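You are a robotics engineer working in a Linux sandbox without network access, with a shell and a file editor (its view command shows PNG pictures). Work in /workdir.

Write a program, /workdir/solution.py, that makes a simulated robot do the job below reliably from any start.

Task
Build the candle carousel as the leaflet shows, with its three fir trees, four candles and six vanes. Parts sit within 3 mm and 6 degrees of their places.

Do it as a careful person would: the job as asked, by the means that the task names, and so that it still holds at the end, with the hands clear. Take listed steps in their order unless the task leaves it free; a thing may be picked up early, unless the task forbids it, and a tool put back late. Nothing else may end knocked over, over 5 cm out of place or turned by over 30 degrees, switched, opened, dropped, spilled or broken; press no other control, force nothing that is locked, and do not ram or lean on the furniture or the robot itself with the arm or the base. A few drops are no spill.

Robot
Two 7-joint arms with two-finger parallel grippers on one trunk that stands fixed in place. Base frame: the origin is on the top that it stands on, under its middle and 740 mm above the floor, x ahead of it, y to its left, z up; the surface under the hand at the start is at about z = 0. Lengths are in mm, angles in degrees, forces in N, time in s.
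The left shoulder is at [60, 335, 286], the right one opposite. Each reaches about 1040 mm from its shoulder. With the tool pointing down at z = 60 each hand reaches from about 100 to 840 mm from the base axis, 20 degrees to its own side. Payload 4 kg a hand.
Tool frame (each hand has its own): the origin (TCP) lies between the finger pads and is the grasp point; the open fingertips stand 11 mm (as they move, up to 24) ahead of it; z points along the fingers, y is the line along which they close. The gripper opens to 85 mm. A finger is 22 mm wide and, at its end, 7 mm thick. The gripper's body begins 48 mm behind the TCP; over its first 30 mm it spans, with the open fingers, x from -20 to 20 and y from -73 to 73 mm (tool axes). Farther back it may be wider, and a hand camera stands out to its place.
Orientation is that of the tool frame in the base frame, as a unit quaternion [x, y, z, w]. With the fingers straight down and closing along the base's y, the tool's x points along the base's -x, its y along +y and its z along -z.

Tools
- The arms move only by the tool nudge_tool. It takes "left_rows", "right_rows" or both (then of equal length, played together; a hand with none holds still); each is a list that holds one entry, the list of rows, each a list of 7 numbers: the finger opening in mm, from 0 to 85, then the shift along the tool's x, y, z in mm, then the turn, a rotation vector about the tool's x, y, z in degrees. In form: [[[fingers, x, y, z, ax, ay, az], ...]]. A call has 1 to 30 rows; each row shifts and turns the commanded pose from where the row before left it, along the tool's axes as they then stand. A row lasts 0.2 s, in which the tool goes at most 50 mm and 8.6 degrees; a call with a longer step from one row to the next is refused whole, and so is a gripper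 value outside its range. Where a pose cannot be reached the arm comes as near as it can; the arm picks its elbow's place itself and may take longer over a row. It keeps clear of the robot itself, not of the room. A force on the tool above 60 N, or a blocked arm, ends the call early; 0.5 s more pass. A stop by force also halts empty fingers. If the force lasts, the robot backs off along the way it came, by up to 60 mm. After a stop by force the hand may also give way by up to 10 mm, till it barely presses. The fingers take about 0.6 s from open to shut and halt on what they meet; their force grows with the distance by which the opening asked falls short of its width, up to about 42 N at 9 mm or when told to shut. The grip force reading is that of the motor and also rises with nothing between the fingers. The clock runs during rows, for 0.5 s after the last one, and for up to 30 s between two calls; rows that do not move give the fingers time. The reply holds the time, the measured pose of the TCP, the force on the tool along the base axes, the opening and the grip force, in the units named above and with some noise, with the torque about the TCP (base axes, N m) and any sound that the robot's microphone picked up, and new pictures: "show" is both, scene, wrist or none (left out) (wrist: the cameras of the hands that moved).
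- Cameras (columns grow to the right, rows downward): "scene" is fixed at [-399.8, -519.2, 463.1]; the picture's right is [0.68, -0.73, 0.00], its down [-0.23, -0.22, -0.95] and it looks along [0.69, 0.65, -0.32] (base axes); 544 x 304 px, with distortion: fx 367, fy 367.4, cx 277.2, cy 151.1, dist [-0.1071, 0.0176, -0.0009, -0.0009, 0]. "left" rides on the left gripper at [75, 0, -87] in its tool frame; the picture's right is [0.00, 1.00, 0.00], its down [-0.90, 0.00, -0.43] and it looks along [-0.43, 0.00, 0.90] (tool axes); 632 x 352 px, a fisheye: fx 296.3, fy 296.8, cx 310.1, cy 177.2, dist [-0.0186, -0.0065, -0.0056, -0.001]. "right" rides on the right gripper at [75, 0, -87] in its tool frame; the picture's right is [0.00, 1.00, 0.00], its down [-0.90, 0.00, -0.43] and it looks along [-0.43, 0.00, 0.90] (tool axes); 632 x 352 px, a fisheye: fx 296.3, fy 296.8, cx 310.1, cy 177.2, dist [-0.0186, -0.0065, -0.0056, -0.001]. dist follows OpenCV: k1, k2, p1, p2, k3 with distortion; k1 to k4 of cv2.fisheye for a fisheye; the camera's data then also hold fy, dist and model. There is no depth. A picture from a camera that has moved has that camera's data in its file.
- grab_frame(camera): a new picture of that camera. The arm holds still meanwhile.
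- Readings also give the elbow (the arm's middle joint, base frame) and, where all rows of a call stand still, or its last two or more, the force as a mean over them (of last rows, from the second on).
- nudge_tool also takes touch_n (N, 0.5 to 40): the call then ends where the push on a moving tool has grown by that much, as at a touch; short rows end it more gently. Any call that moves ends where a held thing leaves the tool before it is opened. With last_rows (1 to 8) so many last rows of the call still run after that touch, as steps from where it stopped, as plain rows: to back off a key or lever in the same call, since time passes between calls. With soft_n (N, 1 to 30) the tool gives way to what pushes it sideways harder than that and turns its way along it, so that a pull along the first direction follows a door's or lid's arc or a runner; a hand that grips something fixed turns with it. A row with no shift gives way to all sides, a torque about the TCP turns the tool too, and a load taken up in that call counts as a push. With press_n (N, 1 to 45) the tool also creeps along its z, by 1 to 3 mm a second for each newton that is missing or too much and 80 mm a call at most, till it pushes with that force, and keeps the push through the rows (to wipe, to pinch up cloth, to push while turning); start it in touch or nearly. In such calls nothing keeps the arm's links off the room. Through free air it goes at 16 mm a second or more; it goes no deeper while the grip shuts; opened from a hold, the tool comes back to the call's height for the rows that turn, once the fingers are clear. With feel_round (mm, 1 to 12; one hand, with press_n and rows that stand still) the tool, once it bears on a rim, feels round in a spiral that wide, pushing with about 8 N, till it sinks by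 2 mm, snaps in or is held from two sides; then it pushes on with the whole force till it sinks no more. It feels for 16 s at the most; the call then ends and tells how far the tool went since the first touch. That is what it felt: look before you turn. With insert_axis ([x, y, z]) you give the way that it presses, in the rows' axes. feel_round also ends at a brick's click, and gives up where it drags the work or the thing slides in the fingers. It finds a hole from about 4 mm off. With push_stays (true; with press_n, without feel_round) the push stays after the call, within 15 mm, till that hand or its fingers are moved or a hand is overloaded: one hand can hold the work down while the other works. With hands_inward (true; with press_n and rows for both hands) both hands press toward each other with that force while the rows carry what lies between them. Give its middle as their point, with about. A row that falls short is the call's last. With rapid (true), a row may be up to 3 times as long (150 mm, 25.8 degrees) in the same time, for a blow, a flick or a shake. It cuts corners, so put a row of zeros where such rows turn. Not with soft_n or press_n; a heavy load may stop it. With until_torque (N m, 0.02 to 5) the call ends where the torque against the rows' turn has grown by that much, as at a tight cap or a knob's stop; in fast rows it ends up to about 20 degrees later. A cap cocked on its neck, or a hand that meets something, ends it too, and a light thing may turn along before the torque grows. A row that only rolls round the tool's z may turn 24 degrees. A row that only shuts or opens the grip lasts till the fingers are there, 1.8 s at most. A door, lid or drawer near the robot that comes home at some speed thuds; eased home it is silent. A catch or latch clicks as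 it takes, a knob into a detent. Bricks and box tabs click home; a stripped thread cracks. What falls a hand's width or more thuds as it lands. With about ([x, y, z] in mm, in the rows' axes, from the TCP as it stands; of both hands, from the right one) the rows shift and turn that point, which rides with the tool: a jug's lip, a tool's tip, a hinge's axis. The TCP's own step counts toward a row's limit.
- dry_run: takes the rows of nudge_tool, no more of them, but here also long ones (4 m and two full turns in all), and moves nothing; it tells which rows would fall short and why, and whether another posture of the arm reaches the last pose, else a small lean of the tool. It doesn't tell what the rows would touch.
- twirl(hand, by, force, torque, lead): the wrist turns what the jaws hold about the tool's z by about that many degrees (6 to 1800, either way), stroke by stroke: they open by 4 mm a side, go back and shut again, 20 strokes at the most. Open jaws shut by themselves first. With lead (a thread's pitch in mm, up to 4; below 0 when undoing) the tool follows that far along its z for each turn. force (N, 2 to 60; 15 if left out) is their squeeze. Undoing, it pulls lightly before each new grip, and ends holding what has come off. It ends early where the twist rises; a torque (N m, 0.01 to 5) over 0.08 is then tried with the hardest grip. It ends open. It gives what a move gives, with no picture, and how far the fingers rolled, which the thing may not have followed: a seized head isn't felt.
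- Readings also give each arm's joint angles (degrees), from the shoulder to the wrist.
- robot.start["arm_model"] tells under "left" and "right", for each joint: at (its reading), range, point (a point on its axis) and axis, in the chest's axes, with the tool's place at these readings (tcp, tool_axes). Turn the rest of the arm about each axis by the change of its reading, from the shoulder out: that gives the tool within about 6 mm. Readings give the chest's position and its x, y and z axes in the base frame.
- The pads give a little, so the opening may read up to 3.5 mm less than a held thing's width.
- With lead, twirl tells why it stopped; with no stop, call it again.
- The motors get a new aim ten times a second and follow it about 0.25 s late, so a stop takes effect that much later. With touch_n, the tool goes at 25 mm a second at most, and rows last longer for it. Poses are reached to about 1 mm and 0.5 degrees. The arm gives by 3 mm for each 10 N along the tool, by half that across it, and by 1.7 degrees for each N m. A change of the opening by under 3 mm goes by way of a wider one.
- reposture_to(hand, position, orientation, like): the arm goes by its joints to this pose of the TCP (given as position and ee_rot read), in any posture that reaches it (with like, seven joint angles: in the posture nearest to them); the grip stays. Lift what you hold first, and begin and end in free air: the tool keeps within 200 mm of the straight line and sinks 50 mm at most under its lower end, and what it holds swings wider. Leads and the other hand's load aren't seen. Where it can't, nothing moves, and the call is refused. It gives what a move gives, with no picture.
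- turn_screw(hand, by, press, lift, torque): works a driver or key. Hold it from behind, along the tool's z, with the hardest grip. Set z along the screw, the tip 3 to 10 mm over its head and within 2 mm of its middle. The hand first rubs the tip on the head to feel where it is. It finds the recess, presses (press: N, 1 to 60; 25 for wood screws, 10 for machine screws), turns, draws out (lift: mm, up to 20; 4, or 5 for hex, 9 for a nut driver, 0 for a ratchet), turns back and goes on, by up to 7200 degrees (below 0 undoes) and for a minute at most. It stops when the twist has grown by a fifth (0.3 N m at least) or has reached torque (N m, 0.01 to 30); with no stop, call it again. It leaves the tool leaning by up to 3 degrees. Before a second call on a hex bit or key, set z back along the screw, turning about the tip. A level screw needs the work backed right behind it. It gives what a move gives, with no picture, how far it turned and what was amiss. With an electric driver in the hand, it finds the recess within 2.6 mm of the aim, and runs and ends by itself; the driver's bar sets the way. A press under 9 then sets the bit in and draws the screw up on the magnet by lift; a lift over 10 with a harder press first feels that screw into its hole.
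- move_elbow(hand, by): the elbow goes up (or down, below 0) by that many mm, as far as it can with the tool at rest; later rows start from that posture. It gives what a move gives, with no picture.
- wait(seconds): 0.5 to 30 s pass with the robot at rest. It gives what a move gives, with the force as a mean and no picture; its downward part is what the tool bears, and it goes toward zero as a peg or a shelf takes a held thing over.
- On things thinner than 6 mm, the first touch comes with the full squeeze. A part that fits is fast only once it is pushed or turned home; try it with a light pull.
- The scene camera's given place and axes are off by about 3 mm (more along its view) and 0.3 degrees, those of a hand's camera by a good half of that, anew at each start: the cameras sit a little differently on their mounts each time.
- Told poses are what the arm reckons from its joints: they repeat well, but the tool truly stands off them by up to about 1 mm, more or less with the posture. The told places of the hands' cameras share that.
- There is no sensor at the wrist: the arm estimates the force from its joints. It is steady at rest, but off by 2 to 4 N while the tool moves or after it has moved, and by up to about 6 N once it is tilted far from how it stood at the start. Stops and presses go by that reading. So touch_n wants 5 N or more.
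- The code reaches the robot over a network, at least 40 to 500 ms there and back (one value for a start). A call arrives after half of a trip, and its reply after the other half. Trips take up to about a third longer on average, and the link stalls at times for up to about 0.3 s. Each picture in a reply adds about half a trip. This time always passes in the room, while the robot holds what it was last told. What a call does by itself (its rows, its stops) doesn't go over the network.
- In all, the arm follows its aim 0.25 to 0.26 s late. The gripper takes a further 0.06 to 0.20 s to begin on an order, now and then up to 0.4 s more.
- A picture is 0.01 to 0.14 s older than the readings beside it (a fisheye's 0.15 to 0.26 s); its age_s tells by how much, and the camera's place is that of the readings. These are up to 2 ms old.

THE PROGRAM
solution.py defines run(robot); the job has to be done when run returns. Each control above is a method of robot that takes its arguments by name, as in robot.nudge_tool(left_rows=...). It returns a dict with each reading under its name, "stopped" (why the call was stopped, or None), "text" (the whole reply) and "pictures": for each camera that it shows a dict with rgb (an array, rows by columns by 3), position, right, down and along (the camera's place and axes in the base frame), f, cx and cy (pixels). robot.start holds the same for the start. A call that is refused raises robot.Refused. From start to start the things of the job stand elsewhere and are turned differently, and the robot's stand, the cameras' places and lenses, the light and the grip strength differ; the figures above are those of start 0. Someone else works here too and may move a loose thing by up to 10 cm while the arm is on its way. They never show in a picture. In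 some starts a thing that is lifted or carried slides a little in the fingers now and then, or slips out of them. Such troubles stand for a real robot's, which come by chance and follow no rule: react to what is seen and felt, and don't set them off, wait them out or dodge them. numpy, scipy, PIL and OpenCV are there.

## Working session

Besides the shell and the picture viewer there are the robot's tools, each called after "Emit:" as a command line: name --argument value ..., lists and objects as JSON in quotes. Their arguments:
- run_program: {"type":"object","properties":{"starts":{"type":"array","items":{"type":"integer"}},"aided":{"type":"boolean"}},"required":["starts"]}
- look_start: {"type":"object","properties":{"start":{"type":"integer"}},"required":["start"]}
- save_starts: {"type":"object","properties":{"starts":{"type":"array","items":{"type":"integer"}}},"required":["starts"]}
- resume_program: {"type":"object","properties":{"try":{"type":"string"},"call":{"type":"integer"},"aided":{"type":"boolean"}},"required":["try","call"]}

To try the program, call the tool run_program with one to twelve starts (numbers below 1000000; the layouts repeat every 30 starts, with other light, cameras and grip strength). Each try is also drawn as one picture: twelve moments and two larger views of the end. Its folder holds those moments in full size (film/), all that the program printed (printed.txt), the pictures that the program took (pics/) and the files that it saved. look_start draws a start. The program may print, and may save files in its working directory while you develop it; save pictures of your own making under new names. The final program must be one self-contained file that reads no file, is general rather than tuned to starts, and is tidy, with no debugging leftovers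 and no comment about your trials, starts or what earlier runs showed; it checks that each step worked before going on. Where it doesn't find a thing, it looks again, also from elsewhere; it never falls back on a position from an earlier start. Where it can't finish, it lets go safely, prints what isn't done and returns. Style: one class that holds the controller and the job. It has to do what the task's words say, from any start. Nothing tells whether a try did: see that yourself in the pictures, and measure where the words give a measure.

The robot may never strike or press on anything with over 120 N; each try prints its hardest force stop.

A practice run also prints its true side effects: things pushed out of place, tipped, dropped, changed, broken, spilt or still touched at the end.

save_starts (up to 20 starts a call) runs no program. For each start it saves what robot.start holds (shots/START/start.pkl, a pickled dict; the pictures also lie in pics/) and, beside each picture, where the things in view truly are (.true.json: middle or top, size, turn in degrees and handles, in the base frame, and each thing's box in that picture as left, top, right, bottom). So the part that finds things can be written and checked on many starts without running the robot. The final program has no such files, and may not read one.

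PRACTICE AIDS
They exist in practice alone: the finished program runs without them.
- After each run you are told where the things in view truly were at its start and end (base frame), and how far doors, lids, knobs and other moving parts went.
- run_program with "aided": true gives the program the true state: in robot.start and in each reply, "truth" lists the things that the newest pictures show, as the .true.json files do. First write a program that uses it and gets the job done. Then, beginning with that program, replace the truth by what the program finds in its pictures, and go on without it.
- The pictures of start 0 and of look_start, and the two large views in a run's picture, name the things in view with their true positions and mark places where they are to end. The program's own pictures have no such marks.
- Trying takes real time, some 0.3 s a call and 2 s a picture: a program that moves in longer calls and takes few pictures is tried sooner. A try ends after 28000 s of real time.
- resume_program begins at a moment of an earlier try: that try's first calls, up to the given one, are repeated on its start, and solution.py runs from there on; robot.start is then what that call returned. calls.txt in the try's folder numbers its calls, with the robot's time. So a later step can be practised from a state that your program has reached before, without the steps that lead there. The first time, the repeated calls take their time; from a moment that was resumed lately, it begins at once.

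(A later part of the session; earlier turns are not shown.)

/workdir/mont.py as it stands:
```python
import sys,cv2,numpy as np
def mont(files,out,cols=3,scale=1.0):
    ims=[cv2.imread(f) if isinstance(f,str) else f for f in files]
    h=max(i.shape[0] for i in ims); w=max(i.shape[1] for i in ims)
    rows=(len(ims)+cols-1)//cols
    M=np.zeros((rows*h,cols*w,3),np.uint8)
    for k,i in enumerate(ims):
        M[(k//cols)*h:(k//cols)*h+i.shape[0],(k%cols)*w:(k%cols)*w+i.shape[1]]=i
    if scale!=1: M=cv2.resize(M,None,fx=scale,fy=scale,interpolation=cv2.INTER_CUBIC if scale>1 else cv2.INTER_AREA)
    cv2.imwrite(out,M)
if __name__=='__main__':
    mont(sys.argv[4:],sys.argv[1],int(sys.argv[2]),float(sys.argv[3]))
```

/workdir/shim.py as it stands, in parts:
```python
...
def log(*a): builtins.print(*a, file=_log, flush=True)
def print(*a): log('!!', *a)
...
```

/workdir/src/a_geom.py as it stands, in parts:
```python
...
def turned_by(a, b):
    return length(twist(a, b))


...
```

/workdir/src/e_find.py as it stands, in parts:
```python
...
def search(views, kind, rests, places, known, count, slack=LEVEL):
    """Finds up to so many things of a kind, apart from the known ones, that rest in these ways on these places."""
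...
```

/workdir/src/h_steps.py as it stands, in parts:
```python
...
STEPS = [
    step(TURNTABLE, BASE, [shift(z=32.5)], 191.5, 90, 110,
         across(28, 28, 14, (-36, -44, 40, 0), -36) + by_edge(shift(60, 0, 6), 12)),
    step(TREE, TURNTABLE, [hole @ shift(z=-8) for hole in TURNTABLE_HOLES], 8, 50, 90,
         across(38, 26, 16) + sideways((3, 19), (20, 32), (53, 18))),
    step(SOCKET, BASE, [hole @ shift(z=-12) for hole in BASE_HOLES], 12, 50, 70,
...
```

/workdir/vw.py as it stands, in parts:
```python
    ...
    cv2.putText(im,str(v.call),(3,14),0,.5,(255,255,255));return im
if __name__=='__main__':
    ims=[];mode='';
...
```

```bash
cd /workdir; grep -n -A14 'PICK vane \[31[79]\.[79] ' runs/015_start69/log.txt | sed 's/  */ /g' | cut -c1-190 | head -40; echo; for r in 013_start42 013_start48 015_start65 015_start86; do grep -A14 -E '^PICK vane \[[^]]* 1[3-6]\.[0-9 ]*\]' runs/$r/log.txt | sed 's/  */ /g' | grep -A3 "touch_n': 9" | cut -c1-150; done
```

```text
644:PICK vane [319.9 366.9 15.4] left grip 0 [320.6 352.7 56.8] [ 93.1 -3. -180. ] cost 2.7 cpu 0.5
645- c478 856s l rep [323.4 208.4 236. ] err [-0.2 -0.3 0.2] F [-1.3 -3.1 -0.1] gap 22.1 
646- c479 860s l rep [337.7 282.6 177.4] err [0.1 0. 0.2] F [-1.1 -2.7 -0.1] gap 22.1 
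647- c480 863s l rep [320.6 352.7 126.8] err [0.3 0.1 0.2] F [-0.6 -2.9 0.1] gap 22.1 
648- c481 864s l gl [320.6 352.7 126.8] err [-0.5 0.3 0.1] F [-0.2 -2.1 -1.4] gap 25.9 
649- c482 look l
650- locate vane merit 0.89 [319.3 366.8 15.3] [-87.3 3. -0. ] d [-0.6 -0.1 -0.1] [ 0. 0. -0.4]
651- c483 866s l gl [320. 352.7 126.6] err [0.2 0.3 0.3] F [-0.2 -2.3 -1.4] gap 25.9 
652- c484 869s l gl {'touch_n': 9} [320. 352.7 56.6] err [-0.5 0.7 -0.7] F [-0.2 -3.7 -1. ] gap 25.6 
653- c485 870s l gl [320. 352.7 56.6] err [-0.4 0.7 -0.5] F [-0.1 -3.3 -1.1] gap 12.2 
654- c486 872s l gl [320. 352.7 126.6] err [-0.1 0.8 0.2] F [ 0.1 -0.2 -2.3] gap 12.2 
655- c487 look l
656- grip vane merit 0.79 at [11. 0.1 41.5] d [-1. 0.1 -0.5] [-0. -0.1 0.1]
657-PUT vane left [283. 65.9 225.9] [ 95. -0.1 -180. ] cost 2.7
658- c488 874s l rep [358.2 260.9 178.7] err [ 0.1 -0.3 -0.1] F [ 0.3 -0.7 -3.1] gap 12.2 
--
674:PICK vane [317.7 413.5 14.7] left grip 0 [317.1 427.7 56.1] [-87.7 -3. 180. ] cost 2.9 cpu 0.6
675- c500 894s l rep [335.9 131.6 256.2] err [ 0.2 -0.5 -0.1] F [ 0.2 -1.8 -1.6] gap 22.1 
676- c501 897s l rep [366.3 207.7 219.2] err [0.4 0.3 0.3] F [-1.5 -3.6 0.1] gap 22.1 
677- c502 901s l rep [372.5 287.6 184.9] err [-0.1 0.1 0.4] F [-0.9 -1.1 -0.8] gap 22.1 
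678- c503 904s l rep [355.1 363.4 153.7] err [-0.4 0.1 0. ] F [-1. -2.2 -2. ] gap 22.1 
679- c504 908s l rep [317.1 427.7 126.1] err [-0.2 -0.3 0.3] F [ 0.2 -2.4 -0.5] gap 22.1 
680- c505 909s l gl [317.1 427.7 126.1] err [-0.2 -0.3 -0.2] F [-0.1 -2.6 -0.7] gap 25.9 
681- c506 look l
682- locate vane merit 0.96 [317.1 414.8 14.6] [92.4 3. -0. ] d [-0.6 1.3 -0.1] [-0. -0. 0.1]
683- c507 910s l gl [316.5 429. 127.9] err [-0.3 0.1 0.2] F [-0.7 -3.1 0.1] gap 25.9 
684- c508 914s l gl {'touch_n': 9} [316.5 429. 57.9] err [-0.4 -1.2 -0.6] F [-0.4 -3.6 -1.9] gap 25.9 
685- c509 915s l gl [316.5 429. 57.9] err [-0.2 -1.1 -0.5] F [ 0.3 -3.4 -0.3] gap 12.2 
686- c510 916s l gl [316.5 429. 127.9] err [ 0. -0.5 -0.1] F [-0.9 -1.7 -3.8] gap 12.2 
687- c511 look l
688- grip vane merit 0.76 at [-3.2 -0.2 55. ] d [-15.1 -0.2 11. ] [ 0.4 -24.2 -0.2]

 c455 850s l gl {'touch_n': 9} [406.4 196.7 57.9] err [-0.3 0.8 -0.6] F [-1. -1.8 1. ] gap 25.5 
 c456 852s l gl [406.4 196.7 57.9] err [-0.3 0.7 -0.5] F [-1. -1.7 1.1] gap 12.0 
 c457 853s l gl [406.4 196.7 127.9] err [-0.1 1. -0.4] F [-0.2 -0.7 -0.6] gap 12.0 
 c458 look l
--
 c550 1012s l gl {'touch_n': 9} [405.8 273.7 56. ] err [-0.7 -0.5 -0.9] F [-0.1 -1.3 0. ] gap 26.1 
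 c551 1013s l gl [405.8 273.7 56. ] err [-0.6 -0.6 -0.9] F [ 0.2 -1.6 0.8] gap 12.0 
 c552 1014s l gl [405.8 273.7 126. ] err [ 0.4 -0.3 0.4] F [-1.3 -1. -0.1] gap 12.0 
 c553 look l
 c587 1234s l gl {'touch_n': 9} [291.6 717.3 56.8] err [-0.5 0.2 -1.1] F [ 0.8 -2. -1.5] gap 25.9 
 c588 1236s l gl [291.6 717.3 56.8] err [-0.5 0.4 -0.6] F [ 1.2 -1.1 -0.9] gap 11.9 
 c589 1238s l gl [291.6 717.3 126.8] err [-0.2 0.4 -0.4] F [-0.9 -1.6 -1.6] gap 11.9 
 c590 look l
--
 c610 1286s l gl {'touch_n': 9} [411.4 816.3 58.1] err [ 0.4 -1. -0.8] F [-0.2 -2.2 -1.3] gap 25.9 
 c611 1288s l gl [411.4 816.3 58.1] err [ 0.4 -1.1 -0.6] F [-0.1 -2.7 -1.3] gap 11.9 
 c612 1289s l gl [411.4 816.3 128.1] err [-0.1 -0.7 -0.3] F [ 0.4 -2.8 -1.9] gap 11.9 
 c613 look l
 c485 958s l gl {'touch_n': 9} [270.6 597. 56.7] err [-0.1 0.6 -0.8] F [ 1.6 -1.4 0.4] gap 25.6 
 c486 959s l gl [270.6 597. 56.7] err [-0. 0.6 -0.8] F [1.2 0.2 0.1] gap 12.0 
 c487 961s l gl [270.6 597. 126.7] err [ 0.3 0.4 -0.8] F [ 2. -0.2 -0.8] gap 12.0 
 c488 look l
 c459 860s l gl {'touch_n': 9} [339.2 873.3 58. ] err [0.5 0.6 0.1] F [ 0.5 1.2 -1.2] gap 25.5 
 c460 861s l gl [339.2 873.3 58. ] err [ 0.4 0.5 -0.1] F [ 0.6 1.4 -1.6] gap 11.9 
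 c461 863s l gl [339.2 873.3 128. ] err [ 0.2 -0.1 0.4] F [-1.2 -0.3 -3.1] gap 11.9 
 c462 look l
```

```bash
cd /workdir; python3 st.py 015:85 | cut -c1-200; grep -E '^(PICK vane|MEET|PUT vane| found vane|walls| noroute)' runs/015_start85/log.txt | sed 's/  */ /g' | cut -c1-220
```

```text
== 015_start85
  c49 134s r gl {'touch_n': 9} [373.2 33.6 67.5] err [-0.2 0.1 3.2] F [-2.6 -0.5 3.6] gap 26.1 !!arm 11
  c50 136s r gl [373. 33.7 70.7] err [ 0. -0.2 0. ] F [-1.5 0. -2.5] gap 36.3 !!arm 11
  52 locate turntable 0.80 [ 1.5 -0.2 -0.9] [-0.   0.  -6.1]
  c495 947s r gl [165.6 378.4 99.9] err [ 0.5 -0.8 -0.5] F [-0.9 0.6 -2.1] gap 26.1 !!arm -30
  c496 948s r gl {'touch_n': 9} [165.6 378.4 29.9] err [ 0.1 -0.6 70. ] F [-0.7 0.6 -2. ] gap 26.1 !!arm -30
  496 !! Setback: the right hand did not get to its goal:
  c497 950s r gl [165.7 377.8 169.9] err [-0.2 0.3 0.2] F [ 0.1 0.7 -0.9] gap 26.1 !!arm -5
  568 grip vane 0.54 [2.2 0.5 1.2] [-1.3 -4.6  1.8]
  577 grip vane 0.53 [-2.5 -0.7  3. ] [ -0.  -29.6   0.1]
  582 !! Setback: the right hand did not get hold of the vane
  590 grip vane 0.31 [  4.    0.3 -16.1] [-0.4 37.4 -0.9]
  593 !! Setback: the right hand did not get to its goal:
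  595 grip vane 0.38 [-0.  -0.1 -0. ] [-0.1  0.2 -0.4]
  604 grip vane 0.63 [-6.3 -0.7 -9.7] [-0.4 42.4  0.8]
  c606 1183s r gl [ 266.8 -108.3 115.4] err [ 0.6 -2.2 30.4] F [-0.7 -0.4 -2.4] gap 24.9 stopped in row the arm was blocked (forearm on !!arm -14
!! Setback: the right hand did not get to its goal: stopped in row 8 (right hand): the arm was blocked (forearm on something outside); the commanded pose is now the measu
  606 !! Setback: the right hand did not get to its goal: stopped in row 8 (right hand): the arm was blocked (forearm on something outside); the commanded pose is now the measu
  616 grip vane 0.62 [-10.1  -0.1  -7.6] [ 0.3 31.5 -0. ]
  c618 1223s r gl [196.6 -64.5 148.6] err [23.7 0.9 0.4] F [ 0. -0.9 -1.7] gap 24.9 !!arm 4
  618 !! Setback: the right hand did not get to its goal:
  619 grip vane 0.50 [-6.  -0.   4.1] [-0.2  9.3  0.1]
  624 !! Setback: there is no free way for the right hand
  625 grip vane 0.56 [12.4 -0.3  8.2] [  0.6 -32.7  -0.7]
  638 grip vane 0.62 [-1.  -0.5  2.5] [-0.8 14.8 -0.2]
  651 LAYDOWN
  679 SEEK got 0.62 [ 472.1 -268.9 7. ] [ 9.3 -90. 0. ] cpu 6
  c690 1401s r gl {'touch_n': 9} [166.3 378.2 29.9] err [ 1.1 -0.4 47.6] F [ 1.8 0.6 -1. ] gap 26.1 !!arm -37
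  c691 1402s r gl [167.4 377.8 147.5] err [ 0.9 -1. 0.6] F [ 0.2 1.5 -1.9] gap 26.1 !!arm -17
  697 !! Setback: there is no free way for the left hand
  697 !! SHOVE vane [186.2 360.9 4.8] [ 94.8 -5.1 -82. ] False cpu 0
  c705 1435s r gl {'touch_n': 9} [165.5 378.7 29.9] err [ 0.4 -0.3 55.4] F [ 1.3 -0.5 0.1] gap 26.1 !!arm -30
  c706 1437s r gl [165.9 378.4 155.3] err [0.2 0. 0.6] F [ 0.2 -1.4 -1.8] gap 26.1 !!arm -8
  c707 1440s r rep [175.2 368.7 141. ] err [-0.6 0.1 -0.1] F [-0.3 -0.3 0. ] gap 26.1 !!arm -2
  c708 1444s r rep [181.4 364.6 118.1] err [ 0.1 -0.2 -0.8] F [-0.6 1. -1.2] gap 26.1 !!arm 14
  c714 1456s r gl {'touch_n': 9} [166.5 378.2 29.8] err [ 0.3 0.1 32.5] F [ 1. 1.3 -0.4] gap 26.1 !!arm -36
  c715 1458s r gl [166.8 378.3 132.3] err [ 0.2 -0.3 0.3] F [-0.2 -1.3 0. ] gap 26.1 !!arm -19
  715 !! Setback: there is no free way for the right hand
  716 !! Setback: there is no free way for the right hand
  c717 1462s r gl [166.8 378.3 132.3] err [ 0.3 -0.2 0.6] F [-0.9 -1.2 0.7] gap 21.9 !!arm -19
  c718 1464s r rep [196.3 362. 123.3] err [ 0.5 0.1 -0.4] F [-1.2 -1.9 -1.4] gap 21.9 !!arm -3
  c719 1466s r rep [213.3 347.7 100.7] err [ 0.5 0.2 -0.2] F [ 0.7 -1.2 -0.2] gap 21.9 !!arm 14
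  759 !! SHOVE vane [ 472.1 -268.9 7. ] [ 9.3 -90. 0. ] False cpu 0
  820 !! inspected: least 0.51 socket, highest 1.3 socket vanes [182.9 184.2 183.7 183.3 182.6 183.5]
  822 !! The carousel is built.
  END 1690 s sim, 1884 s real, 822 calls | in 20 meet 15 setd 0 ref 3 vane@357:-0.6/9 vane@478:-0.4/9
walls 752.0 642.0
 found vane rack 0.75 [322.4 355.2 0.7] [179.4 0. -0. ]
 found vane 0.89 [457.8 532.6 4. ] [-111.8 -5.1 -82. ]
 found vane 0.88 [390. 331.6 16. ] [-90.7 3. 0. ]
 found vane 0.80 [345.2 463.9 4.4] [ 93.7 -5.1 -82. ]
 found vane 0.74 [186.3 360.9 4.1] [ 94.5 -5.1 -82. ]
 found vane 0.70 [441.7 348.6 4.8] [-13.5 -5.1 -82. ]
 found vane 0.67 [178.8 287.5 4.2] [-96.4 -5.1 -82. ]
PICK vane [390. 331.6 16. ] left grip 0 [389.8 317.4 57.3] [ 89.3 -3. 180. ] cost 2.3 cpu 0.3
PUT vane left [348.2 14.2 225. ] [ 28.9 -0.2 -180. ] cost 1.9
PICK vane [441.7 348.6 4.8] left grip 48 [464.3 362.1 29.8] [ -13.5 -5.1 -172. ] cost 1.9 cpu 0.2
MEET left ['[ 481.5 -132.5 91.9] [-89.5 -45. 179.6]', '[ 481.4 -203.1 132.9] [ -45.1 35.3 -150.1]'] cpu 1.7
MEET right ['[233.9 -66.2 107.6] [ 45.7 -33.8 -108.7]', '[182. 6.2 104.4] [124.6 14.5 179.9]'] cpu 4.4
PUT vane left [418.6 52. 226.4] [-151.2 -0.6 179.9] cost 1.7
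PICK vane [178.8 287.5 4.2] left grip 73 [204.2 266.2 30.9] [-90.1 -24.2 161.4] cost 3.2 cpu 0.3
MEET left ['[ 481.4 -132.4 158.9] [ -91.7 -53.6 -178.6]', '[ 481.4 -209. 186. ] [ -38. 39.9 -140.6]'] cpu 4.0
MEET right ['[234.3 -66.7 107.3] [ 45.5 -34. -108.4]', '[181.5 6. 104.2] [ 125.6 14.8 -179.8]'] cpu 5.4
PUT vane left [383. 72.7 225.8] [-90.2 0.2 179.9] cost 2.5
PICK vane [186.3 360.9 4.1] right grip 48 [166.5 378.2 29.1] [ 94.5 -5.1 -172. ] cost 10.0 cpu 0.4
 noroute right [ -4.1 56.9 0.7 118.2 -49.8 78.7 122. ] [77.5 67.7 0. 29.8 -9.3 80.1 18.7] [(0, -1), (10, 9), (11, 12), (14, -28), (15, 11), (17, -20), (18, -17), (19, -35), (20, -5), (21, -14), (22, -13), (23, 9), (24, -
 noroute right [ -4.1 56.9 0.7 118.2 -49.8 78.7 122. ] [77.5 67.7 0. 29.8 -9.3 80.1 18.7] [(0, -1), (10, 9), (11, 12), (14, -28), (15, 11), (17, -20), (18, -17), (19, -35), (20, -5), (21, -14), (22, -13), (23, 9), (24, -
PICK vane [345.2 463.9 4.4] left grip 42 [325.6 481.5 29.5] [-86.3 5.1 172. ] cost 2.4 cpu 0.3
MEET left ['[ 481.2 -202.5 91.7] [ 90.1 45.2 -179.9]', '[ 481.4 -273.2 132.8] [ -44.7 35.3 -149.7]'] cpu 4.1
MEET right ['[ 480.9 -270.9 133.9] [ 26.9 -23.8 -141.4]', '[ 480.4 -195.3 86.7] [ 89.1 44.3 179.4]'] cpu 2.2
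PUT vane left [381.5 -6.7 225.9] [ 89.2 0.1 180. ] cost 2.6
PICK vane [457.8 532.6 4. ] left grip 66 [476.1 504.9 30.4] [ 68.2 5.1 -163. ] cost 2.4 cpu 0.3
MEET left ['[ 489. -206. 147.9] [ 43.5 50.3 141. ]', '[ 459.2 -260.4 194.1] [ -27.3 38.7 -129.5]'] cpu 5.6
MEET left ['[202.1 -10.7 221.6] [ 101. 50.4 -145.2]', '[222.6 -36.7 280.1] [-91.3 54. 152.9]'] cpu 9.7
MEET left ['[190.9 -4.9 157. ] [ 125.6 16.8 -179.8]', '[235.1 -67.7 163.8] [ 18.3 50.8 -111.1]'] cpu 10.5
MEET left ['[201.3 79.8 147.8] [158. -2.2 -90. ]', '[222.8 -6.4 148.6] [-158. 36.7 90. ]'] cpu 11.5
MEET left ['[ 411.4 -123.5 338.2] [178.1 32.8 -91.8]', '[ 411.7 -220.8 340.5] [-174.6 71. 94.8]'] cpu 11.9
 noroute right [-26.1 79. -15.3 145.2 -77. 59.7 -18.3] [-36. 39.3 0. 106.8 -57.3 108.2 -46.9] [(5, -33)] arm 12 goal 33
MEET left ['[221.8 76.3 213.2] [-140.3 77.6 -14.9]', '[177.8 15.8 275.1] [ -82. 33.4 -152.9]'] cpu 13.7
MEET left ['[226.4 152.1 214.3] [-132.9 70.6 -7.5]', '[174.7 81.4 269.6] [ -78.5 38.6 -146.7]'] cpu 16.2
PICK vane [185.7 361.2 4.8] right grip 42 [165.6 378.4 29.9] [-85. 5.1 172. ] cost 10.3 cpu 0.4
 noroute right [-29.9 20.4 -1. 86.2 -21.4 86.3 122.8] [ 77.6 67.8 0. 29.5 -9.3 80.4 -160.8] [(10, 8), (11, 7), (34, -10), (35, 8)] arm 91 goal 91
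 noroute right [-29.9 20.4 -1. 86.2 -21.4 86.3 122.8] [ 77.6 67.8 0. 29.5 -9.3 80.4 -160.8] [(10, 8), (11, 7), (34, -10), (35, 8)] arm 91 goal 91
PICK vane [186.2 360.9 4.8] left grip 52 [166.9 367.2 26.9] [ 84.3 -54.4 -166.2] cost 5.6 cpu 0.3
 noroute left [ 0.3 -14.9 0.5 69.7 -0.2 62.4 0.5] [ 75.8 49.1 30. 141.1 8. 43.4 -144.4] [(10, 5), (11, 19), (35, -15)] arm 245 goal 245
 noroute left [ 0.3 -14.9 0.5 69.7 -0.2 62.4 0.5] [ 75.8 49.1 30. 141.1 8. 43.4 -144.4] [(10, 5), (11, 19), (35, -15)] arm 245 goal 245
 noroute left [ 0.3 -14.9 0.5 69.7 -0.2 62.4 0.5] [ 75.8 49.1 30. 141.1 8. 43.4 -144.4] [(10, 5), (11, 19), (35, -15)] arm 245 goal 245
PICK vane [186.2 360.9 4.8] right grip 48 [166.3 378.2 29.9] [ 94.8 -5.1 -172. ] cost 9.8 cpu 0.4
PICK vane [185.4 361.4 4.8] right grip 42 [165.5 378.7 29.9] [-85.3 5.1 172. ] cost 10.4 cpu 0.3
PICK vane [186.5 361. 4.7] left grip 52 [167.2 367.2 26.9] [ 84.4 -54.4 -166.2] cost 5.6 cpu 0.3
 noroute right [ 89.8 77.1 93.1 26.1 -96.7 103. -143.5] [ 0 -15 0 70 0 62 0] [(7, -19), (10, -5), (11, -6)] arm 57 goal 509
PICK vane [ 472.1 -268.9 7. ] left grip 39 [ 431. -266.8 34.4] [ -15.7 -54. -180. ] cost 3.6 cpu 0.4
 noroute right [ 89.8 77.1 93.1 26.1 -96.7 103. -143.5] [ 0 -15 0 70 0 62 0] [(7, -19), (10, -5), (11, -6)] arm 57 goal 509
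PICK vane [186.5 361. 4.7] right grip 156 [189.5 359.5 28.9] [ 5.7 8. -174.9] cost 11.1 cpu 0.3
MEET right ['[183.9 -65.5 137.2] [-55.6 74.7 179.4]', '[174.5 -31. 171.2] [-144.9 -0. -165.3]'] cpu 6.8
PUT vane left [348.6 53.6 226.1] [-30.6 0. 179.9] cost 2.9
PICK vane [ 472.1 -268.9 7. ] right grip 173 [ 450.9 -272.4 107. ] [-45.2 0. 180. ] cost 0.0 cpu 0.4
MEET right ['[ 479.2 -272. 133.7] [-153.3 24.3 140.7]', '[ 480.3 -195.3 86.2] [ 89.3 45.2 179.5]'] cpu 2.7
PUT vane left [416.5 12.6 225.6] [149.3 0.1 180. ] cost 4.0
```

```bash
cd /workdir; python3 vw.py 015:85 $(grep -E '^  c(5[5-9][0-9]|60[0-9]) look' runs/015_start85/log.txt | awk '{print substr($1,2)}' | head -9)
```

```text
(no output)
```

View /workdir/v/a.png

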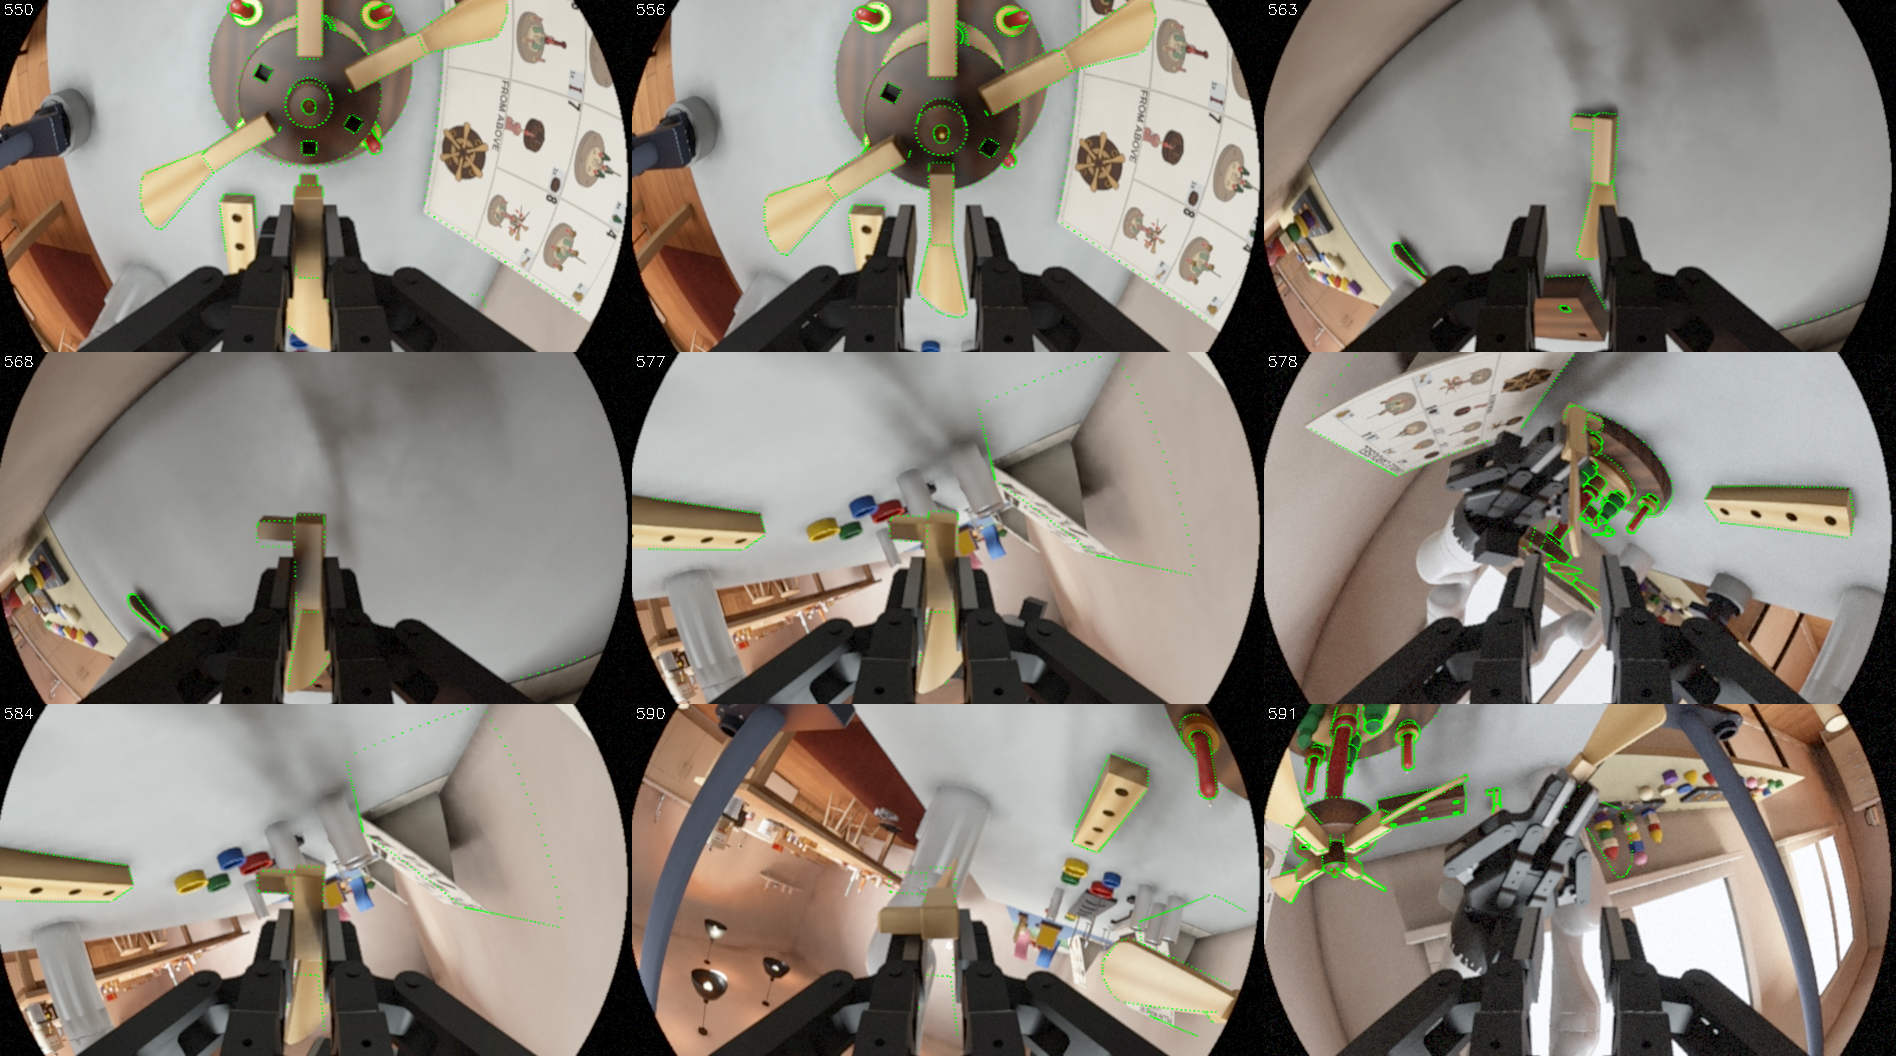

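```bash
cd /workdir; cat > t38.py <<'E'
exec(open('vw.py').read().split("if __name__")[0])
import re
G=STEPS[-1].grips
from collections import Counter
C=Counter()
for f in sorted(glob.glob('runs/01[2-9]*/log.txt')):
    L=open(f).read().split('\n')
    for i,l in enumerate(L):
        m=re.match(r'PICK vane \[(.*?)\] (\w+) grip (\d+) \[.*?\] \[(.*?)\] cost (\S+)',l)
        if not m: continue
        g=G[int(m[3])];sk=round(turned_by(np.eye(4),g.skew))
        blk=[]
        for k in L[i+1:]:
            if k.startswith('PICK'): break
            blk.append(k)
        gi=[j for j,k in enumerate(blk) if k.startswith(' grip vane')]
        if not gi: C[sk,'none']+=1; continue
        gaps=[re.search(r'gap (\S+)',k)[1] for k in blk[:gi[0]] if 'gap' in k][-2:]
        C[sk,g.width,'ok']+=1
        ms=[re.search(r'merit (\S+).*\] \[(.*?)\]$',blk[j]) for j in gi]
        if sk or abs(float(gaps[-1])-g.width)>.8: print(f[5:16],re.sub(' +',' ',m[1]),m[2],m[3],'w',g.width,'skew',sk,re.sub(' +',' ',m[4]),gaps,[(x[1],round(np.linalg.norm(np.array(x[2].split(),float)))) for x in ms[:3]])
print(C)
E
python3 t38.py
```

```text
012_start33 202.1 399.7 4.  left 43 w 12 skew 0 -26.9 24.9 171.2 ['12.8', '12.8'] [('0.69', 0), ('0.76', 2), ('0.86', 1)]
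012_start33 189.8 542.2 4.1 left 42 w 12 skew 0 -82.1 5.1 172.  ['12.8', '12.8'] [('0.78', 0), ('0.71', 0), ('0.90', 1)]
012_start33 332.4 601.3 4.1 left 42 w 12 skew 0 -90.9 5.1 172.  ['13.2', '13.2'] [('0.73', 1), ('0.72', 1), ('0.94', 1)]
012_start33 568. 564.3 4.6 left 42 w 12 skew 0  29.4 5.1 172.  ['13.2', '13.2'] [('0.73', 0), ('0.73', 1), ('0.89', 1)]
012_start33 209.2 267.7 2.4 right 72 w 12 skew 25 160.8 -5.1 163.  ['13.6', '13.2'] [('0.80', 4), ('0.79', 0), ('0.88', 1)]
012_start34 173.9 175.7 4.4 right 42 w 12 skew 0 -65. 5.1 172.  ['13.2', '13.2'] [('0.85', 0), ('0.79', 0), ('0.88', 2)]
012_start34 424.3 428.4 4.7 left 48 w 12 skew 0  61.3 -5.1 -172.  ['13.2', '13.2'] [('0.89', 1), ('0.93', 0), ('0.87', 2)]
012_start34  411.4 -250.6 4.5 right 48 w 12 skew 0  44.5 -5.1 -172.  ['13.2', '13.2'] [('0.91', 0), ('0.94', 0), ('0.88', 1)]
012_start36 413.6 435.6 3.6 left 48 w 12 skew 0  9.4 -5.1 -172.  ['13.1', '13.1'] [('0.93', 0), ('0.89', 0), ('0.85', 1)]
012_start36 413.2 598.1 3.4 left 48 w 12 skew 0  71.1 -5.1 -172.  ['13.1', '13.1'] [('0.89', 0), ('0.89', 0), ('0.91', 1)]
012_start36 169.2 648. 2.7 left 42 w 12 skew 0 -124.5 5.1 172.  ['13.1', '13.1'] [('0.85', 0), ('0.81', 0), ('0.87', 1)]
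012_start41 462.6 534.2 4.2 left 42 w 12 skew 0 -114.2 5.1 172.  ['13.3', '13.3'] [('0.74', 0), ('0.58', 0), ('0.72', 1)]
012_start41 192.1 135.4 3.6 right 48 w 12 skew 0  173.1 -5.1 -172.  ['13.3', '13.3'] [('0.94', 0), ('0.91', 0), ('0.82', 1)]
012_start43 197.2 258.3 4.  left 66 w 12 skew 25  55.7 5.1 -163.  ['14.0', '13.5'] [('0.51', 5), ('0.61', 1), ('0.85', 2)]
012_start43 330.5 442.2 4.6 left 42 w 12 skew 0 -108. 5.1 172.  ['13.2', '13.2'] [('0.85', 1), ('0.67', 0), ('0.75', 1)]
012_start43 458.9 477. 3.4 left 48 w 12 skew 0  -31.5 -5.1 -172.  ['13.2', '13.2'] [('0.93', 0), ('0.89', 0), ('0.82', 1)]
012_start43  92.2 453.6 3.2 left 75 w 12 skew 25 -37. 29.2 160.5 ['13.2', '13.2'] [('0.89', 3), ('0.89', 1), ('0.88', 0)]
012_start44 218.6 158.6 3.5 left 42 w 12 skew 0 -90.2 5.1 172.  ['12.8', '12.8'] [('0.81', 0), ('0.78', 0), ('0.79', 1)]
012_start44 160.3 46.1 3.9 right 42 w 12 skew 0  77.1 5.1 172.  ['13.2', '12.8'] [('0.66', 0), ('0.61', 0), ('0.83', 1)]
012_start44 409.5 412.2 4.9 left 42 w 12 skew 0 -111.3 5.1 172.  ['13.2', '13.2'] [('0.76', 1), ('0.76', 0), ('0.83', 1)]
012_start44 540.5 447.2 4.7 left 42 w 12 skew 0  68.7 5.1 172.  ['13.2', '13.2'] [('0.69', 1), ('0.76', 0), ('0.79', 2)]
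012_start44 140.9 409.5 4.2 right 60 w 12 skew 25  68.5 -5.1 -147.  ['14.0', '13.6'] [('0.54', 36), ('0.36', 1), ('0.54', 4)]
012_start45 166.6 276.3 3.6 right 66 w 12 skew 25  80.5 5.1 -163.  ['13.2', '13.2'] [('0.71', 2), ('0.69', 1), ('0.95', 2)]
012_start45 226.9 340.4 4.5 right 42 w 12 skew 0 -38.1 5.1 172.  ['13.2', '13.2'] [('0.82', 0), ('0.83', 0), ('0.93', 2)]
012_start45 550.6 484.2 4.  left 42 w 12 skew 0 121.5 5.1 172.  ['12.9', '12.9'] [('0.60', 0), ('0.76', 0), ('0.90', 2)]
012_start45 218.6 478.7 4.1 left 43 w 12 skew 0 -22.1 24.9 171.2 ['12.9', '12.9'] [('0.80', 0), ('0.77', 0), ('0.76', 0)]
012_start45  416.7 -271.5 5.1 right 48 w 12 skew 0  -11. -5.1 -172.  ['13.2', '13.2'] [('0.87', 0), ('0.85', 0), ('0.87', 1)]
013_start41 191.4 137.5 2.3 right 42 w 12 skew 0  -6.9 5.1 172.  ['13.3', '13.3'] [('0.70', 0), ('0.85', 0), ('0.86', 0)]
013_start42 216.9 138.6 2.9 right 42 w 12 skew 0  69.4 5.1 172.  ['12.9', '12.9'] [('0.61', 0), ('0.84', 1), ('0.82', 1)]
013_start42 507. 290.6 2.7 left 42 w 12 skew 0 -129.8 5.1 172.  ['12.9', '12.9'] [('0.85', 0), ('0.76', 0), ('0.62', 0)]
013_start42 260.4 340.1 3.7 left 43 w 12 skew 0 -35. 24.9 171.2 ['12.9', '12.9'] [('0.72', 1), ('0.88', 2), ('0.82', 0)]
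013_start42  99.1 236.2 4.  left 51 w 12 skew 0  -7.1 30.5 -170.7 ['13.2', '13.2'] [('0.94', 1), ('0.89', 0), ('0.87', 0)]
013_start47 261.7 329.3 4.2 right 48 w 12 skew 0  33.2 -5.1 -172.  ['13.2', '13.2'] [('0.91', 0), ('0.89', 0), ('0.93', 0)]
013_start47 513.4 523.7 4.3 left 48 w 12 skew 0  92.9 -5.1 -172.  ['13.2', '13.2'] [('0.93', 0), ('0.90', 0), ('0.83', 1)]
013_start48 180.7 428. 4.7 left 50 w 12 skew 0  131.9 -40.7 -169.5 ['13.3', '13.3'] [('0.93', 1), ('0.87', 1), ('0.88', 1)]
013_start48 407.9 729.7 4.3 left 42 w 12 skew 0  65.3 5.1 172.  ['12.9', '12.9'] [('0.70', 0), ('0.76', 0), ('0.82', 1)]
013_start48  93.6 671.9 4.7 left 42 w 12 skew 0  56.7 5.1 172.  ['13.3', '13.3'] [('0.73', 0), ('0.77', 1), ('0.81', 1)]
013_start48  49.8 824.6 4.4 left 42 w 12 skew 0  97.6 5.1 172.  ['13.3', '13.3'] [('0.80', 0), ('0.77', 1), ('0.89', 0)]
013_start49 200.8 471.9 3.1 left 45 w 12 skew 0 122. 40.7 169.5 ['13.2', '13.2'] [('0.75', 1)]
013_start49 147.3 564.3 3.6 left 42 w 12 skew 0  24.2 5.1 172.  ['13.2', '13.2'] [('0.74', 0), ('0.73', 1), ('0.81', 1)]
013_start49 364. 670.1 3.5 left 48 w 12 skew 0  -27.9 -5.1 -172.  ['13.2', '12.8'] [('0.91', 1), ('0.85', 0), ('0.83', 1)]
013_start49 529. 644.9 5.1 left 48 w 12 skew 0  70.4 -5.1 -172.  ['13.2', '13.2'] [('0.89', 0), ('0.84', 0), ('0.79', 1)]
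013_start49 245.9 707.3 3.2 left 51 w 12 skew 0  -85.9 30.5 -170.7 ['13.2', '13.2'] [('0.90', 0), ('0.93', 0), ('0.90', 1)]
013_start49 469.8 11.8 4.8 left 42 w 12 skew 0 -14.2 5.1 172.  ['13.2', '13.2'] [('0.75', 1), ('0.81', 0), ('0.88', 1)]
013_start50 226.4 376.9 4.2 left 66 w 12 skew 25  83.7 5.1 -163.  ['14.1', '13.2'] [('0.60', 4), ('0.61', 0), ('0.83', 1)]
013_start50 109.2 444. 3.  left 51 w 12 skew 0  19.5 30.5 -170.7 ['12.8', '12.8'] [('0.91', 1), ('0.93', 1), ('0.91', 1)]
013_start50 208.2 711.1 3.  left 48 w 12 skew 0 -164.3 -5.1 -172.  ['13.2', '13.2'] [('0.88', 0), ('0.91', 1), ('0.86', 1)]
013_start51 161.2 204.5 4.8 right 43 w 12 skew 0  48.7 24.9 171.2 ['12.9', '12.9'] [('0.72', 0), ('0.67', 1), ('0.84', 1)]
013_start51  93.8 413. 3.6 left 53 w 12 skew 0  24.1 44.3 -168.8 ['13.3', '13.3'] [('0.82', 1), ('0.83', 0), ('0.96', 0)]
013_start51 361.7 506.4 3.2 left 48 w 12 skew 0  -34.1 -5.1 -172.  ['12.9', '12.9'] [('0.91', 0), ('0.91', 1), ('0.82', 1)]
013_start51 640.7 430.6 3.7 left 44 w 12 skew 0 -49.6 -30.5 170.7 ['13.3', '13.3'] [('0.87', 0), ('0.79', 1), ('0.90', 0)]
013_start51 263.3 560.9 5.  left 45 w 12 skew 0 -80.1 40.7 169.5 ['13.3', '13.3'] [('0.86', 0), ('0.72', 1), ('0.87', 1)]
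013_start51  368.3 -185.6 30.2 right 99 w 12 skew 25 -166. -0. -172.7 ['12.2', '12.2'] [('0.92', 6), ('0.88', 0), ('0.94', 1)]
014_start46 415.8 420.7 4.4 left 42 w 12 skew 0 -12.1 5.1 172.  ['13.1', '13.1'] [('0.71', 1), ('0.76', 5), ('0.91', 0)]
014_start46 544.2 509.6 4.7 left 42 w 12 skew 0 160.5 5.1 172.  ['13.1', '13.1'] [('0.78', 0), ('0.71', 1), ('0.93', 0)]
014_start46 271.4 668.2 3.9 left 48 w 12 skew 0 -152.9 -5.1 -172.  ['13.1', '13.1'] [('0.95', 1), ('0.87', 0), ('0.93', 1)]
014_start53 413.6 286.8 3.1 left 48 w 12 skew 0  -14. -5.1 -172.  ['12.9', '12.9'] [('0.89', 0), ('0.87', 0), ('0.88', 1)]
014_start53 214.4 219.5 3.5 right 42 w 12 skew 0 -22.8 5.1 172.  ['13.3', '13.3'] [('0.82', 0), ('0.72', 0), ('0.91', 1)]
014_start53 420.9 516.3 4.6 left 42 w 12 skew 0 -93. 5.1 172.  ['13.3', '13.3'] [('0.86', 0), ('0.79', 0), ('0.84', 1)]
014_start53 464.9 538.9 4.3 left 42 w 12 skew 0 167.9 5.1 172.  ['12.9', '12.9'] [('0.77', 0), ('0.81', 0), ('0.81', 2)]
014_start53 258.6 581.7 4.8 left 42 w 12 skew 0  7.3 5.1 172.  ['12.9', '12.9'] [('0.84', 0), ('0.82', 0), ('0.89', 1)]
014_start53 328.1 306.8 4.8 left 44 w 12 skew 0 -61.6 -30.5 170.7 ['13.3', '13.3'] [('0.90', 0), ('0.70', 0), ('0.93', 1)]
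014_start55 441. 349.4 3.9 left 48 w 12 skew 0  -13.6 -5.1 -172.  ['13.3', '13.3'] [('0.88', 0), ('0.89', 0), ('0.89', 0)]
014_start55 190.4 285.4 3.6 left 66 w 12 skew 25  80. 5.1 -163.  ['14.0', '13.7'] [('0.57', 4), ('0.63', 0), ('0.92', 3)]
014_start55 344.4 464.6 4.4 left 42 w 12 skew 0 -85.9 5.1 172.  ['12.9', '12.9'] [('0.90', 0), ('0.73', 1), ('0.90', 1)]
014_start55 456.8 533.3 4.2 left 66 w 12 skew 25  68.4 5.1 -163.  ['13.7', '13.7'] [('0.62', 6), ('0.56', 0), ('0.91', 2)]
014_start55 186.4 361.3 3.7 right 42 w 12 skew 0 -85. 5.1 172.  ['12.9', '12.9'] [('0.76', 0), ('0.79', 0), ('0.89', 1)]
014_start56 352.9 685.4 5.2 left 48 w 12 skew 0  73.1 -5.1 -172.  ['13.3', '13.3'] [('0.90', 1), ('0.91', 3), ('0.87', 1)]
014_start56 120.8 633.6 4.7 left 48 w 12 skew 0  139.9 -5.1 -172.  ['13.3', '13.3'] [('0.94', 1), ('0.88', 0), ('0.89', 1)]
014_start56 403.2 921.6 4.4 left 42 w 12 skew 0 -110.1 5.1 172.  ['13.3', '13.3'] [('0.70', 0), ('0.81', 0), ('0.92', 1)]
014_start56  35.8 812. 4.5 left 42 w 12 skew 0 172.8 5.1 172.  ['13.0', '13.0'] [('0.72', 0), ('0.83', 0), ('0.89', 1)]
014_start56 196.3 988.3 5.  left 42 w 12 skew 0 -10.6 5.1 172.  ['13.0', '13.0'] [('0.85', 1), ('0.68', 8), ('0.72', 1)]
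014_start57 346.9 357.2 3.8 left 42 w 12 skew 0  -9.7 5.1 172.  ['13.3', '13.3'] [('0.67', 1), ('0.73', 1), ('0.88', 1)]
014_start57 166.7 163.1 2.9 right 48 w 12 skew 0  107.8 -5.1 -172.  ['13.3', '13.3'] [('0.86', 0), ('0.91', 0), ('0.90', 0)]
014_start57 180.8 458.6 3.9 left 43 w 12 skew 0  33.2 24.9 171.2 ['13.3', '13.3'] [('0.69', 0), ('0.80', 2), ('0.77', 1)]
014_start57 517.9 586.7 4.7 left 42 w 12 skew 0  42.6 5.1 172.  ['13.3', '13.3'] [('0.75', 1), ('0.83', 1), ('0.89', 1)]
015_start60 204.5 219.1 2.9 right 42 w 12 skew 0  1.8 5.1 172.  ['13.2', '13.2'] [('0.68', 0), ('0.86', 0), ('0.92', 1)]
015_start60 264. 363. 4. left 51 w 12 skew 0  -27.7 30.5 -170.7 ['12.8', '12.8'] [('0.88', 0), ('0.96', 0), ('0.87', 1)]
015_start60 181.9 402. 4.  left 66 w 12 skew 25  86.7 5.1 -163.  ['14.1', '13.2'] [('0.67', 4), ('0.78', 1), ('0.84', 1)]
015_start60 572.9 467.8 4.6 left 42 w 12 skew 0 -123.7 5.1 172.  ['13.2', '13.2'] [('0.86', 0), ('0.79', 0), ('0.76', 1)]
015_start60 210.1 562.1 4.7 left 48 w 12 skew 0 -143.3 -5.1 -172.  ['13.2', '13.2'] [('0.93', 0), ('0.83', 3), ('0.82', 0)]
015_start60 313.3 621.5 4.  left 75 w 12 skew 25 -119.6 29.2 160.5 ['13.2', '13.2'] [('0.84', 2), ('0.94', 2), ('0.88', 0)]
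015_start65 168.6 356.8 4.  left 44 w 12 skew 0 -125.6 -30.5 170.7 ['13.1', '13.1'] [('0.84', 2), ('0.78', 1), ('0.83', 0)]
015_start65 449.5 609.7 4.3 left 42 w 12 skew 0  64.9 5.1 172.  ['13.1', '13.1'] [('0.70', 1), ('0.76', 1), ('0.70', 1)]
015_start65 117.6 593. 3.4 left 48 w 12 skew 0 -154.7 -5.1 -172.  ['12.8', '12.8'] [('0.89', 0), ('0.90', 0), ('0.86', 1)]
015_start65 546.8 735.2 3.9 left 42 w 12 skew 0  20.5 5.1 172.  ['13.1', '13.1'] [('0.76', 0), ('0.80', 0), ('0.86', 1)]
015_start65 267.1 820.1 3.9 left 51 w 12 skew 0  -81.2 30.5 -170.7 ['12.8', '12.8'] [('0.96', 1), ('0.88', 0), ('0.91', 1)]
015_start69 130.4 205.7 4.7 right 49 w 12 skew 0  162.3 -24.9 -171.2 ['12.8', '12.8'] [('0.91', 1), ('0.90', 2), ('0.87', 2)]
015_start69 377.3 286.4 5.1 left 42 w 12 skew 0 152. 5.1 172.  ['12.8', '12.8'] [('0.71', 0), ('0.82', 1), ('0.93', 1)]
015_start80 432.6 533.1 4.  left 48 w 12 skew 0  7.2 -5.1 -172.  ['13.2', '13.2'] [('0.87', 0), ('0.86', 4), ('0.79', 0)]
015_start80 223.9 375.8 4.3 left 66 w 12 skew 25  84. 5.1 -163.  ['14.0', '13.2'] [('0.66', 4), ('0.54', 1), ('0.84', 1)]
015_start80 107. 442.5 3.6 left 51 w 12 skew 0  19.6 30.5 -170.7 ['13.2', '12.8'] [('0.94', 1), ('0.90', 0), ('0.94', 0)]
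015_start80 205.7 710.1 3.1 left 42 w 12 skew 0  16. 5.1 172.  ['13.2', '12.8'] [('0.76', 0), ('0.77', 6), ('0.91', 1)]
015_start80 388. 838. 3.3 left 51 w 12 skew 0  -44. 30.5 -170.7 ['13.2', '13.2'] [('0.87', 1), ('0.95', 2), ('0.96', 0)]
015_start83 415.7 286.1 5.3 left 48 w 12 skew 0  -13.9 -5.1 -172.  ['13.3', '13.3'] [('0.86', 0), ('0.90', 0), ('0.89', 0)]
015_start83 327.7 316.3 5.  left 48 w 12 skew 0  133.7 -5.1 -172.  ['13.3', '13.3'] [('0.87', 0), ('0.88', 0), ('0.91', 0)]
015_start83 217. 219. 4.9 right 48 w 12 skew 0  157.3 -5.1 -172.  ['13.3', '13.3'] [('0.89', 0), ('0.83', 0), ('0.89', 2)]
015_start83 423.6 515.7 4.2 left 48 w 12 skew 0  87.1 -5.1 -172.  ['12.8', '12.8'] [('0.88', 1), ('0.86', 0), ('0.90', 0)]
015_start83 467.2 538.7 3.7 left 48 w 12 skew 0  -12.4 -5.1 -172.  ['13.3', '12.8'] [('0.94', 0), ('0.90', 0), ('0.85', 3)]
015_start83 260.6 580.5 3.4 left 42 w 12 skew 0  7.6 5.1 172.  ['13.3', '13.3'] [('0.72', 0), ('0.66', 1), ('0.92', 3)]
015_start84 245. 231.9 4.3 left 43 w 12 skew 0 -51.3 24.9 171.2 ['13.2', '13.2'] [('0.76', 0), ('0.72', 1), ('0.91', 1)]
015_start84 647. 319.8 2.4 left 42 w 12 skew 0  46.2 5.1 172.  ['13.2', '13.2'] [('0.72', 0), ('0.69', 0), ('0.96', 1)]
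015_start85 441.7 348.6 4.8 left 48 w 12 skew 0  -13.5 -5.1 -172.  ['13.2', '13.2'] [('0.89', 0), ('0.91', 0), ('0.84', 1)]
015_start85 178.8 287.5 4.2 left 73 w 12 skew 25 -90.1 -24.2 161.4 ['13.5', '13.5'] [('0.67', 3), ('0.88', 1), ('0.80', 1)]
015_start85 345.2 463.9 4.4 left 42 w 12 skew 0 -86.3 5.1 172.  ['12.9', '12.9'] [('0.83', 0), ('0.75', 1), ('0.85', 2)]
015_start85 457.8 532.6 4.  left 66 w 12 skew 25  68.2 5.1 -163.  ['14.1', '13.5'] [('0.54', 5), ('0.53', 30), ('0.47', 0)]
015_start86 353.2 683.5 5.4 left 42 w 12 skew 0 -106.5 5.1 172.  ['13.3', '13.3'] [('0.81', 0), ('0.70', 1), ('0.86', 1)]
015_start86 121. 631.1 3.7 left 48 w 12 skew 0  140.1 -5.1 -172.  ['13.3', '13.3'] [('0.88', 0), ('0.81', 3), ('0.79', 1)]
015_start86 404.1 920.2 4.3 left 42 w 12 skew 0 -109.8 5.1 172.  ['12.8', '12.8'] [('0.73', 0), ('0.78', 0), ('0.86', 1)]
015_start86  36.4 808.8 3.7 left 42 w 12 skew 0 173.2 5.1 172.  ['13.3', '12.8'] [('0.78', 1), ('0.75', 3), ('0.81', 1)]
015_start86 196.8 986. 3.9 left 42 w 12 skew 0 -10. 5.1 172.  ['12.8', '12.8'] [('0.76', 1), ('0.69', 1), ('0.81', 1)]
015_start87 415.1 341.1 4.7 left 48 w 12 skew 0  -13. -5.1 -172.  ['12.9', '12.9'] [('0.91', 0), ('0.83', 0), ('0.87', 1)]
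015_start87 347.7 358.1 4.5 left 42 w 12 skew 0  -9.6 5.1 172.  ['12.9', '12.9'] [('0.76', 0), ('0.84', 1), ('0.83', 1)]
015_start87 167.6 163.7 3.6 right 48 w 12 skew 0  107.8 -5.1 -172.  ['13.2', '13.2'] [('0.91', 0), ('0.88', 0), ('0.95', 1)]
015_start87 181.1 458.9 4.1 left 43 w 12 skew 0  33.6 24.9 171.2 ['13.2', '13.2'] [('0.82', 1), ('0.74', 0), ('0.83', 1)]
015_start87 301.8 578.5 3.6 left 42 w 12 skew 0 -158.7 5.1 172.  ['13.2', '13.2'] [('0.84', 1), ('0.81', 0), ('0.84', 1)]
015_start87 518.3 588.4 3.9 left 42 w 12 skew 0  42.7 5.1 172.  ['13.2', '13.2'] [('0.81', 0), ('0.76', 0), ('0.84', 1)]
015_start88 282.2 134.4 4.2 left 42 w 12 skew 0 -113.5 5.1 172.  ['12.9', '12.9'] [('0.86', 0), ('0.77', 0), ('0.95', 1)]
015_start88 172. 100.7 4.3 right 42 w 12 skew 0  91.3 5.1 172.  ['12.9', '12.9'] [('0.91', 0), ('0.80', 0), ('0.95', 1)]
015_start88 391.8 222.2 5.9 left 42 w 12 skew 0 120.6 5.1 172.  ['12.9', '12.9'] [('0.73', 1), ('0.71', 0), ('0.78', 1)]
015_start88  49.6 233.5 3.5 right 66 w 12 skew 25  42.7 5.1 -163.  ['13.7', '13.3'] [('0.73', 3), ('0.66', 1), ('0.94', 0)]
015_start88 315.4 401.5 4.1 left 48 w 12 skew 0  164.1 -5.1 -172.  ['13.3', '12.9'] [('0.86', 1), ('0.82', 0), ('0.85', 1)]
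015_start88 470.6 391.5 4.1 left 48 w 12 skew 0  20.4 -5.1 -172.  ['12.9', '12.9'] [('0.83', 0), ('0.83', 0), ('0.84', 2)]
015_start89  71.9 148.1 4.9 right 42 w 12 skew 0  65.9 5.1 172.  ['12.8', '12.8'] [('0.75', 0), ('0.79', 1), ('0.93', 1)]
015_start89 241.4 365. 15.2 left 30 w 12 skew 25  104.9 15.1 -154.1 ['14.7', '12.3'] [('0.78', 1), ('1.00', 2)]
015_start89 550.9 438.8 3.9 left 48 w 12 skew 0  -0.2 -5.1 -172.  ['12.8', '12.8'] [('0.90', 0), ('0.92', 0), ('0.86', 1)]
015_start89 172.4 525.2 3.7 left 67 w 12 skew 25  48.9 24.2 -161.4 ['13.2', '13.2'] [('0.69', 2), ('0.67', 0), ('0.78', 0)]
015_start89 373.6 569.5 3.8 left 51 w 12 skew 0  -35.8 30.5 -170.7 ['13.2', '13.2'] [('0.86', 1), ('0.92', 0), ('0.88', 1)]
Counter({(0, 12, 'ok'): 157, (0, 'none'): 24, (25, 12, 'ok'): 17, (25, 'none'): 14, (0, 8, 'ok'): 6, (0, 3, 'ok'): 1})
```

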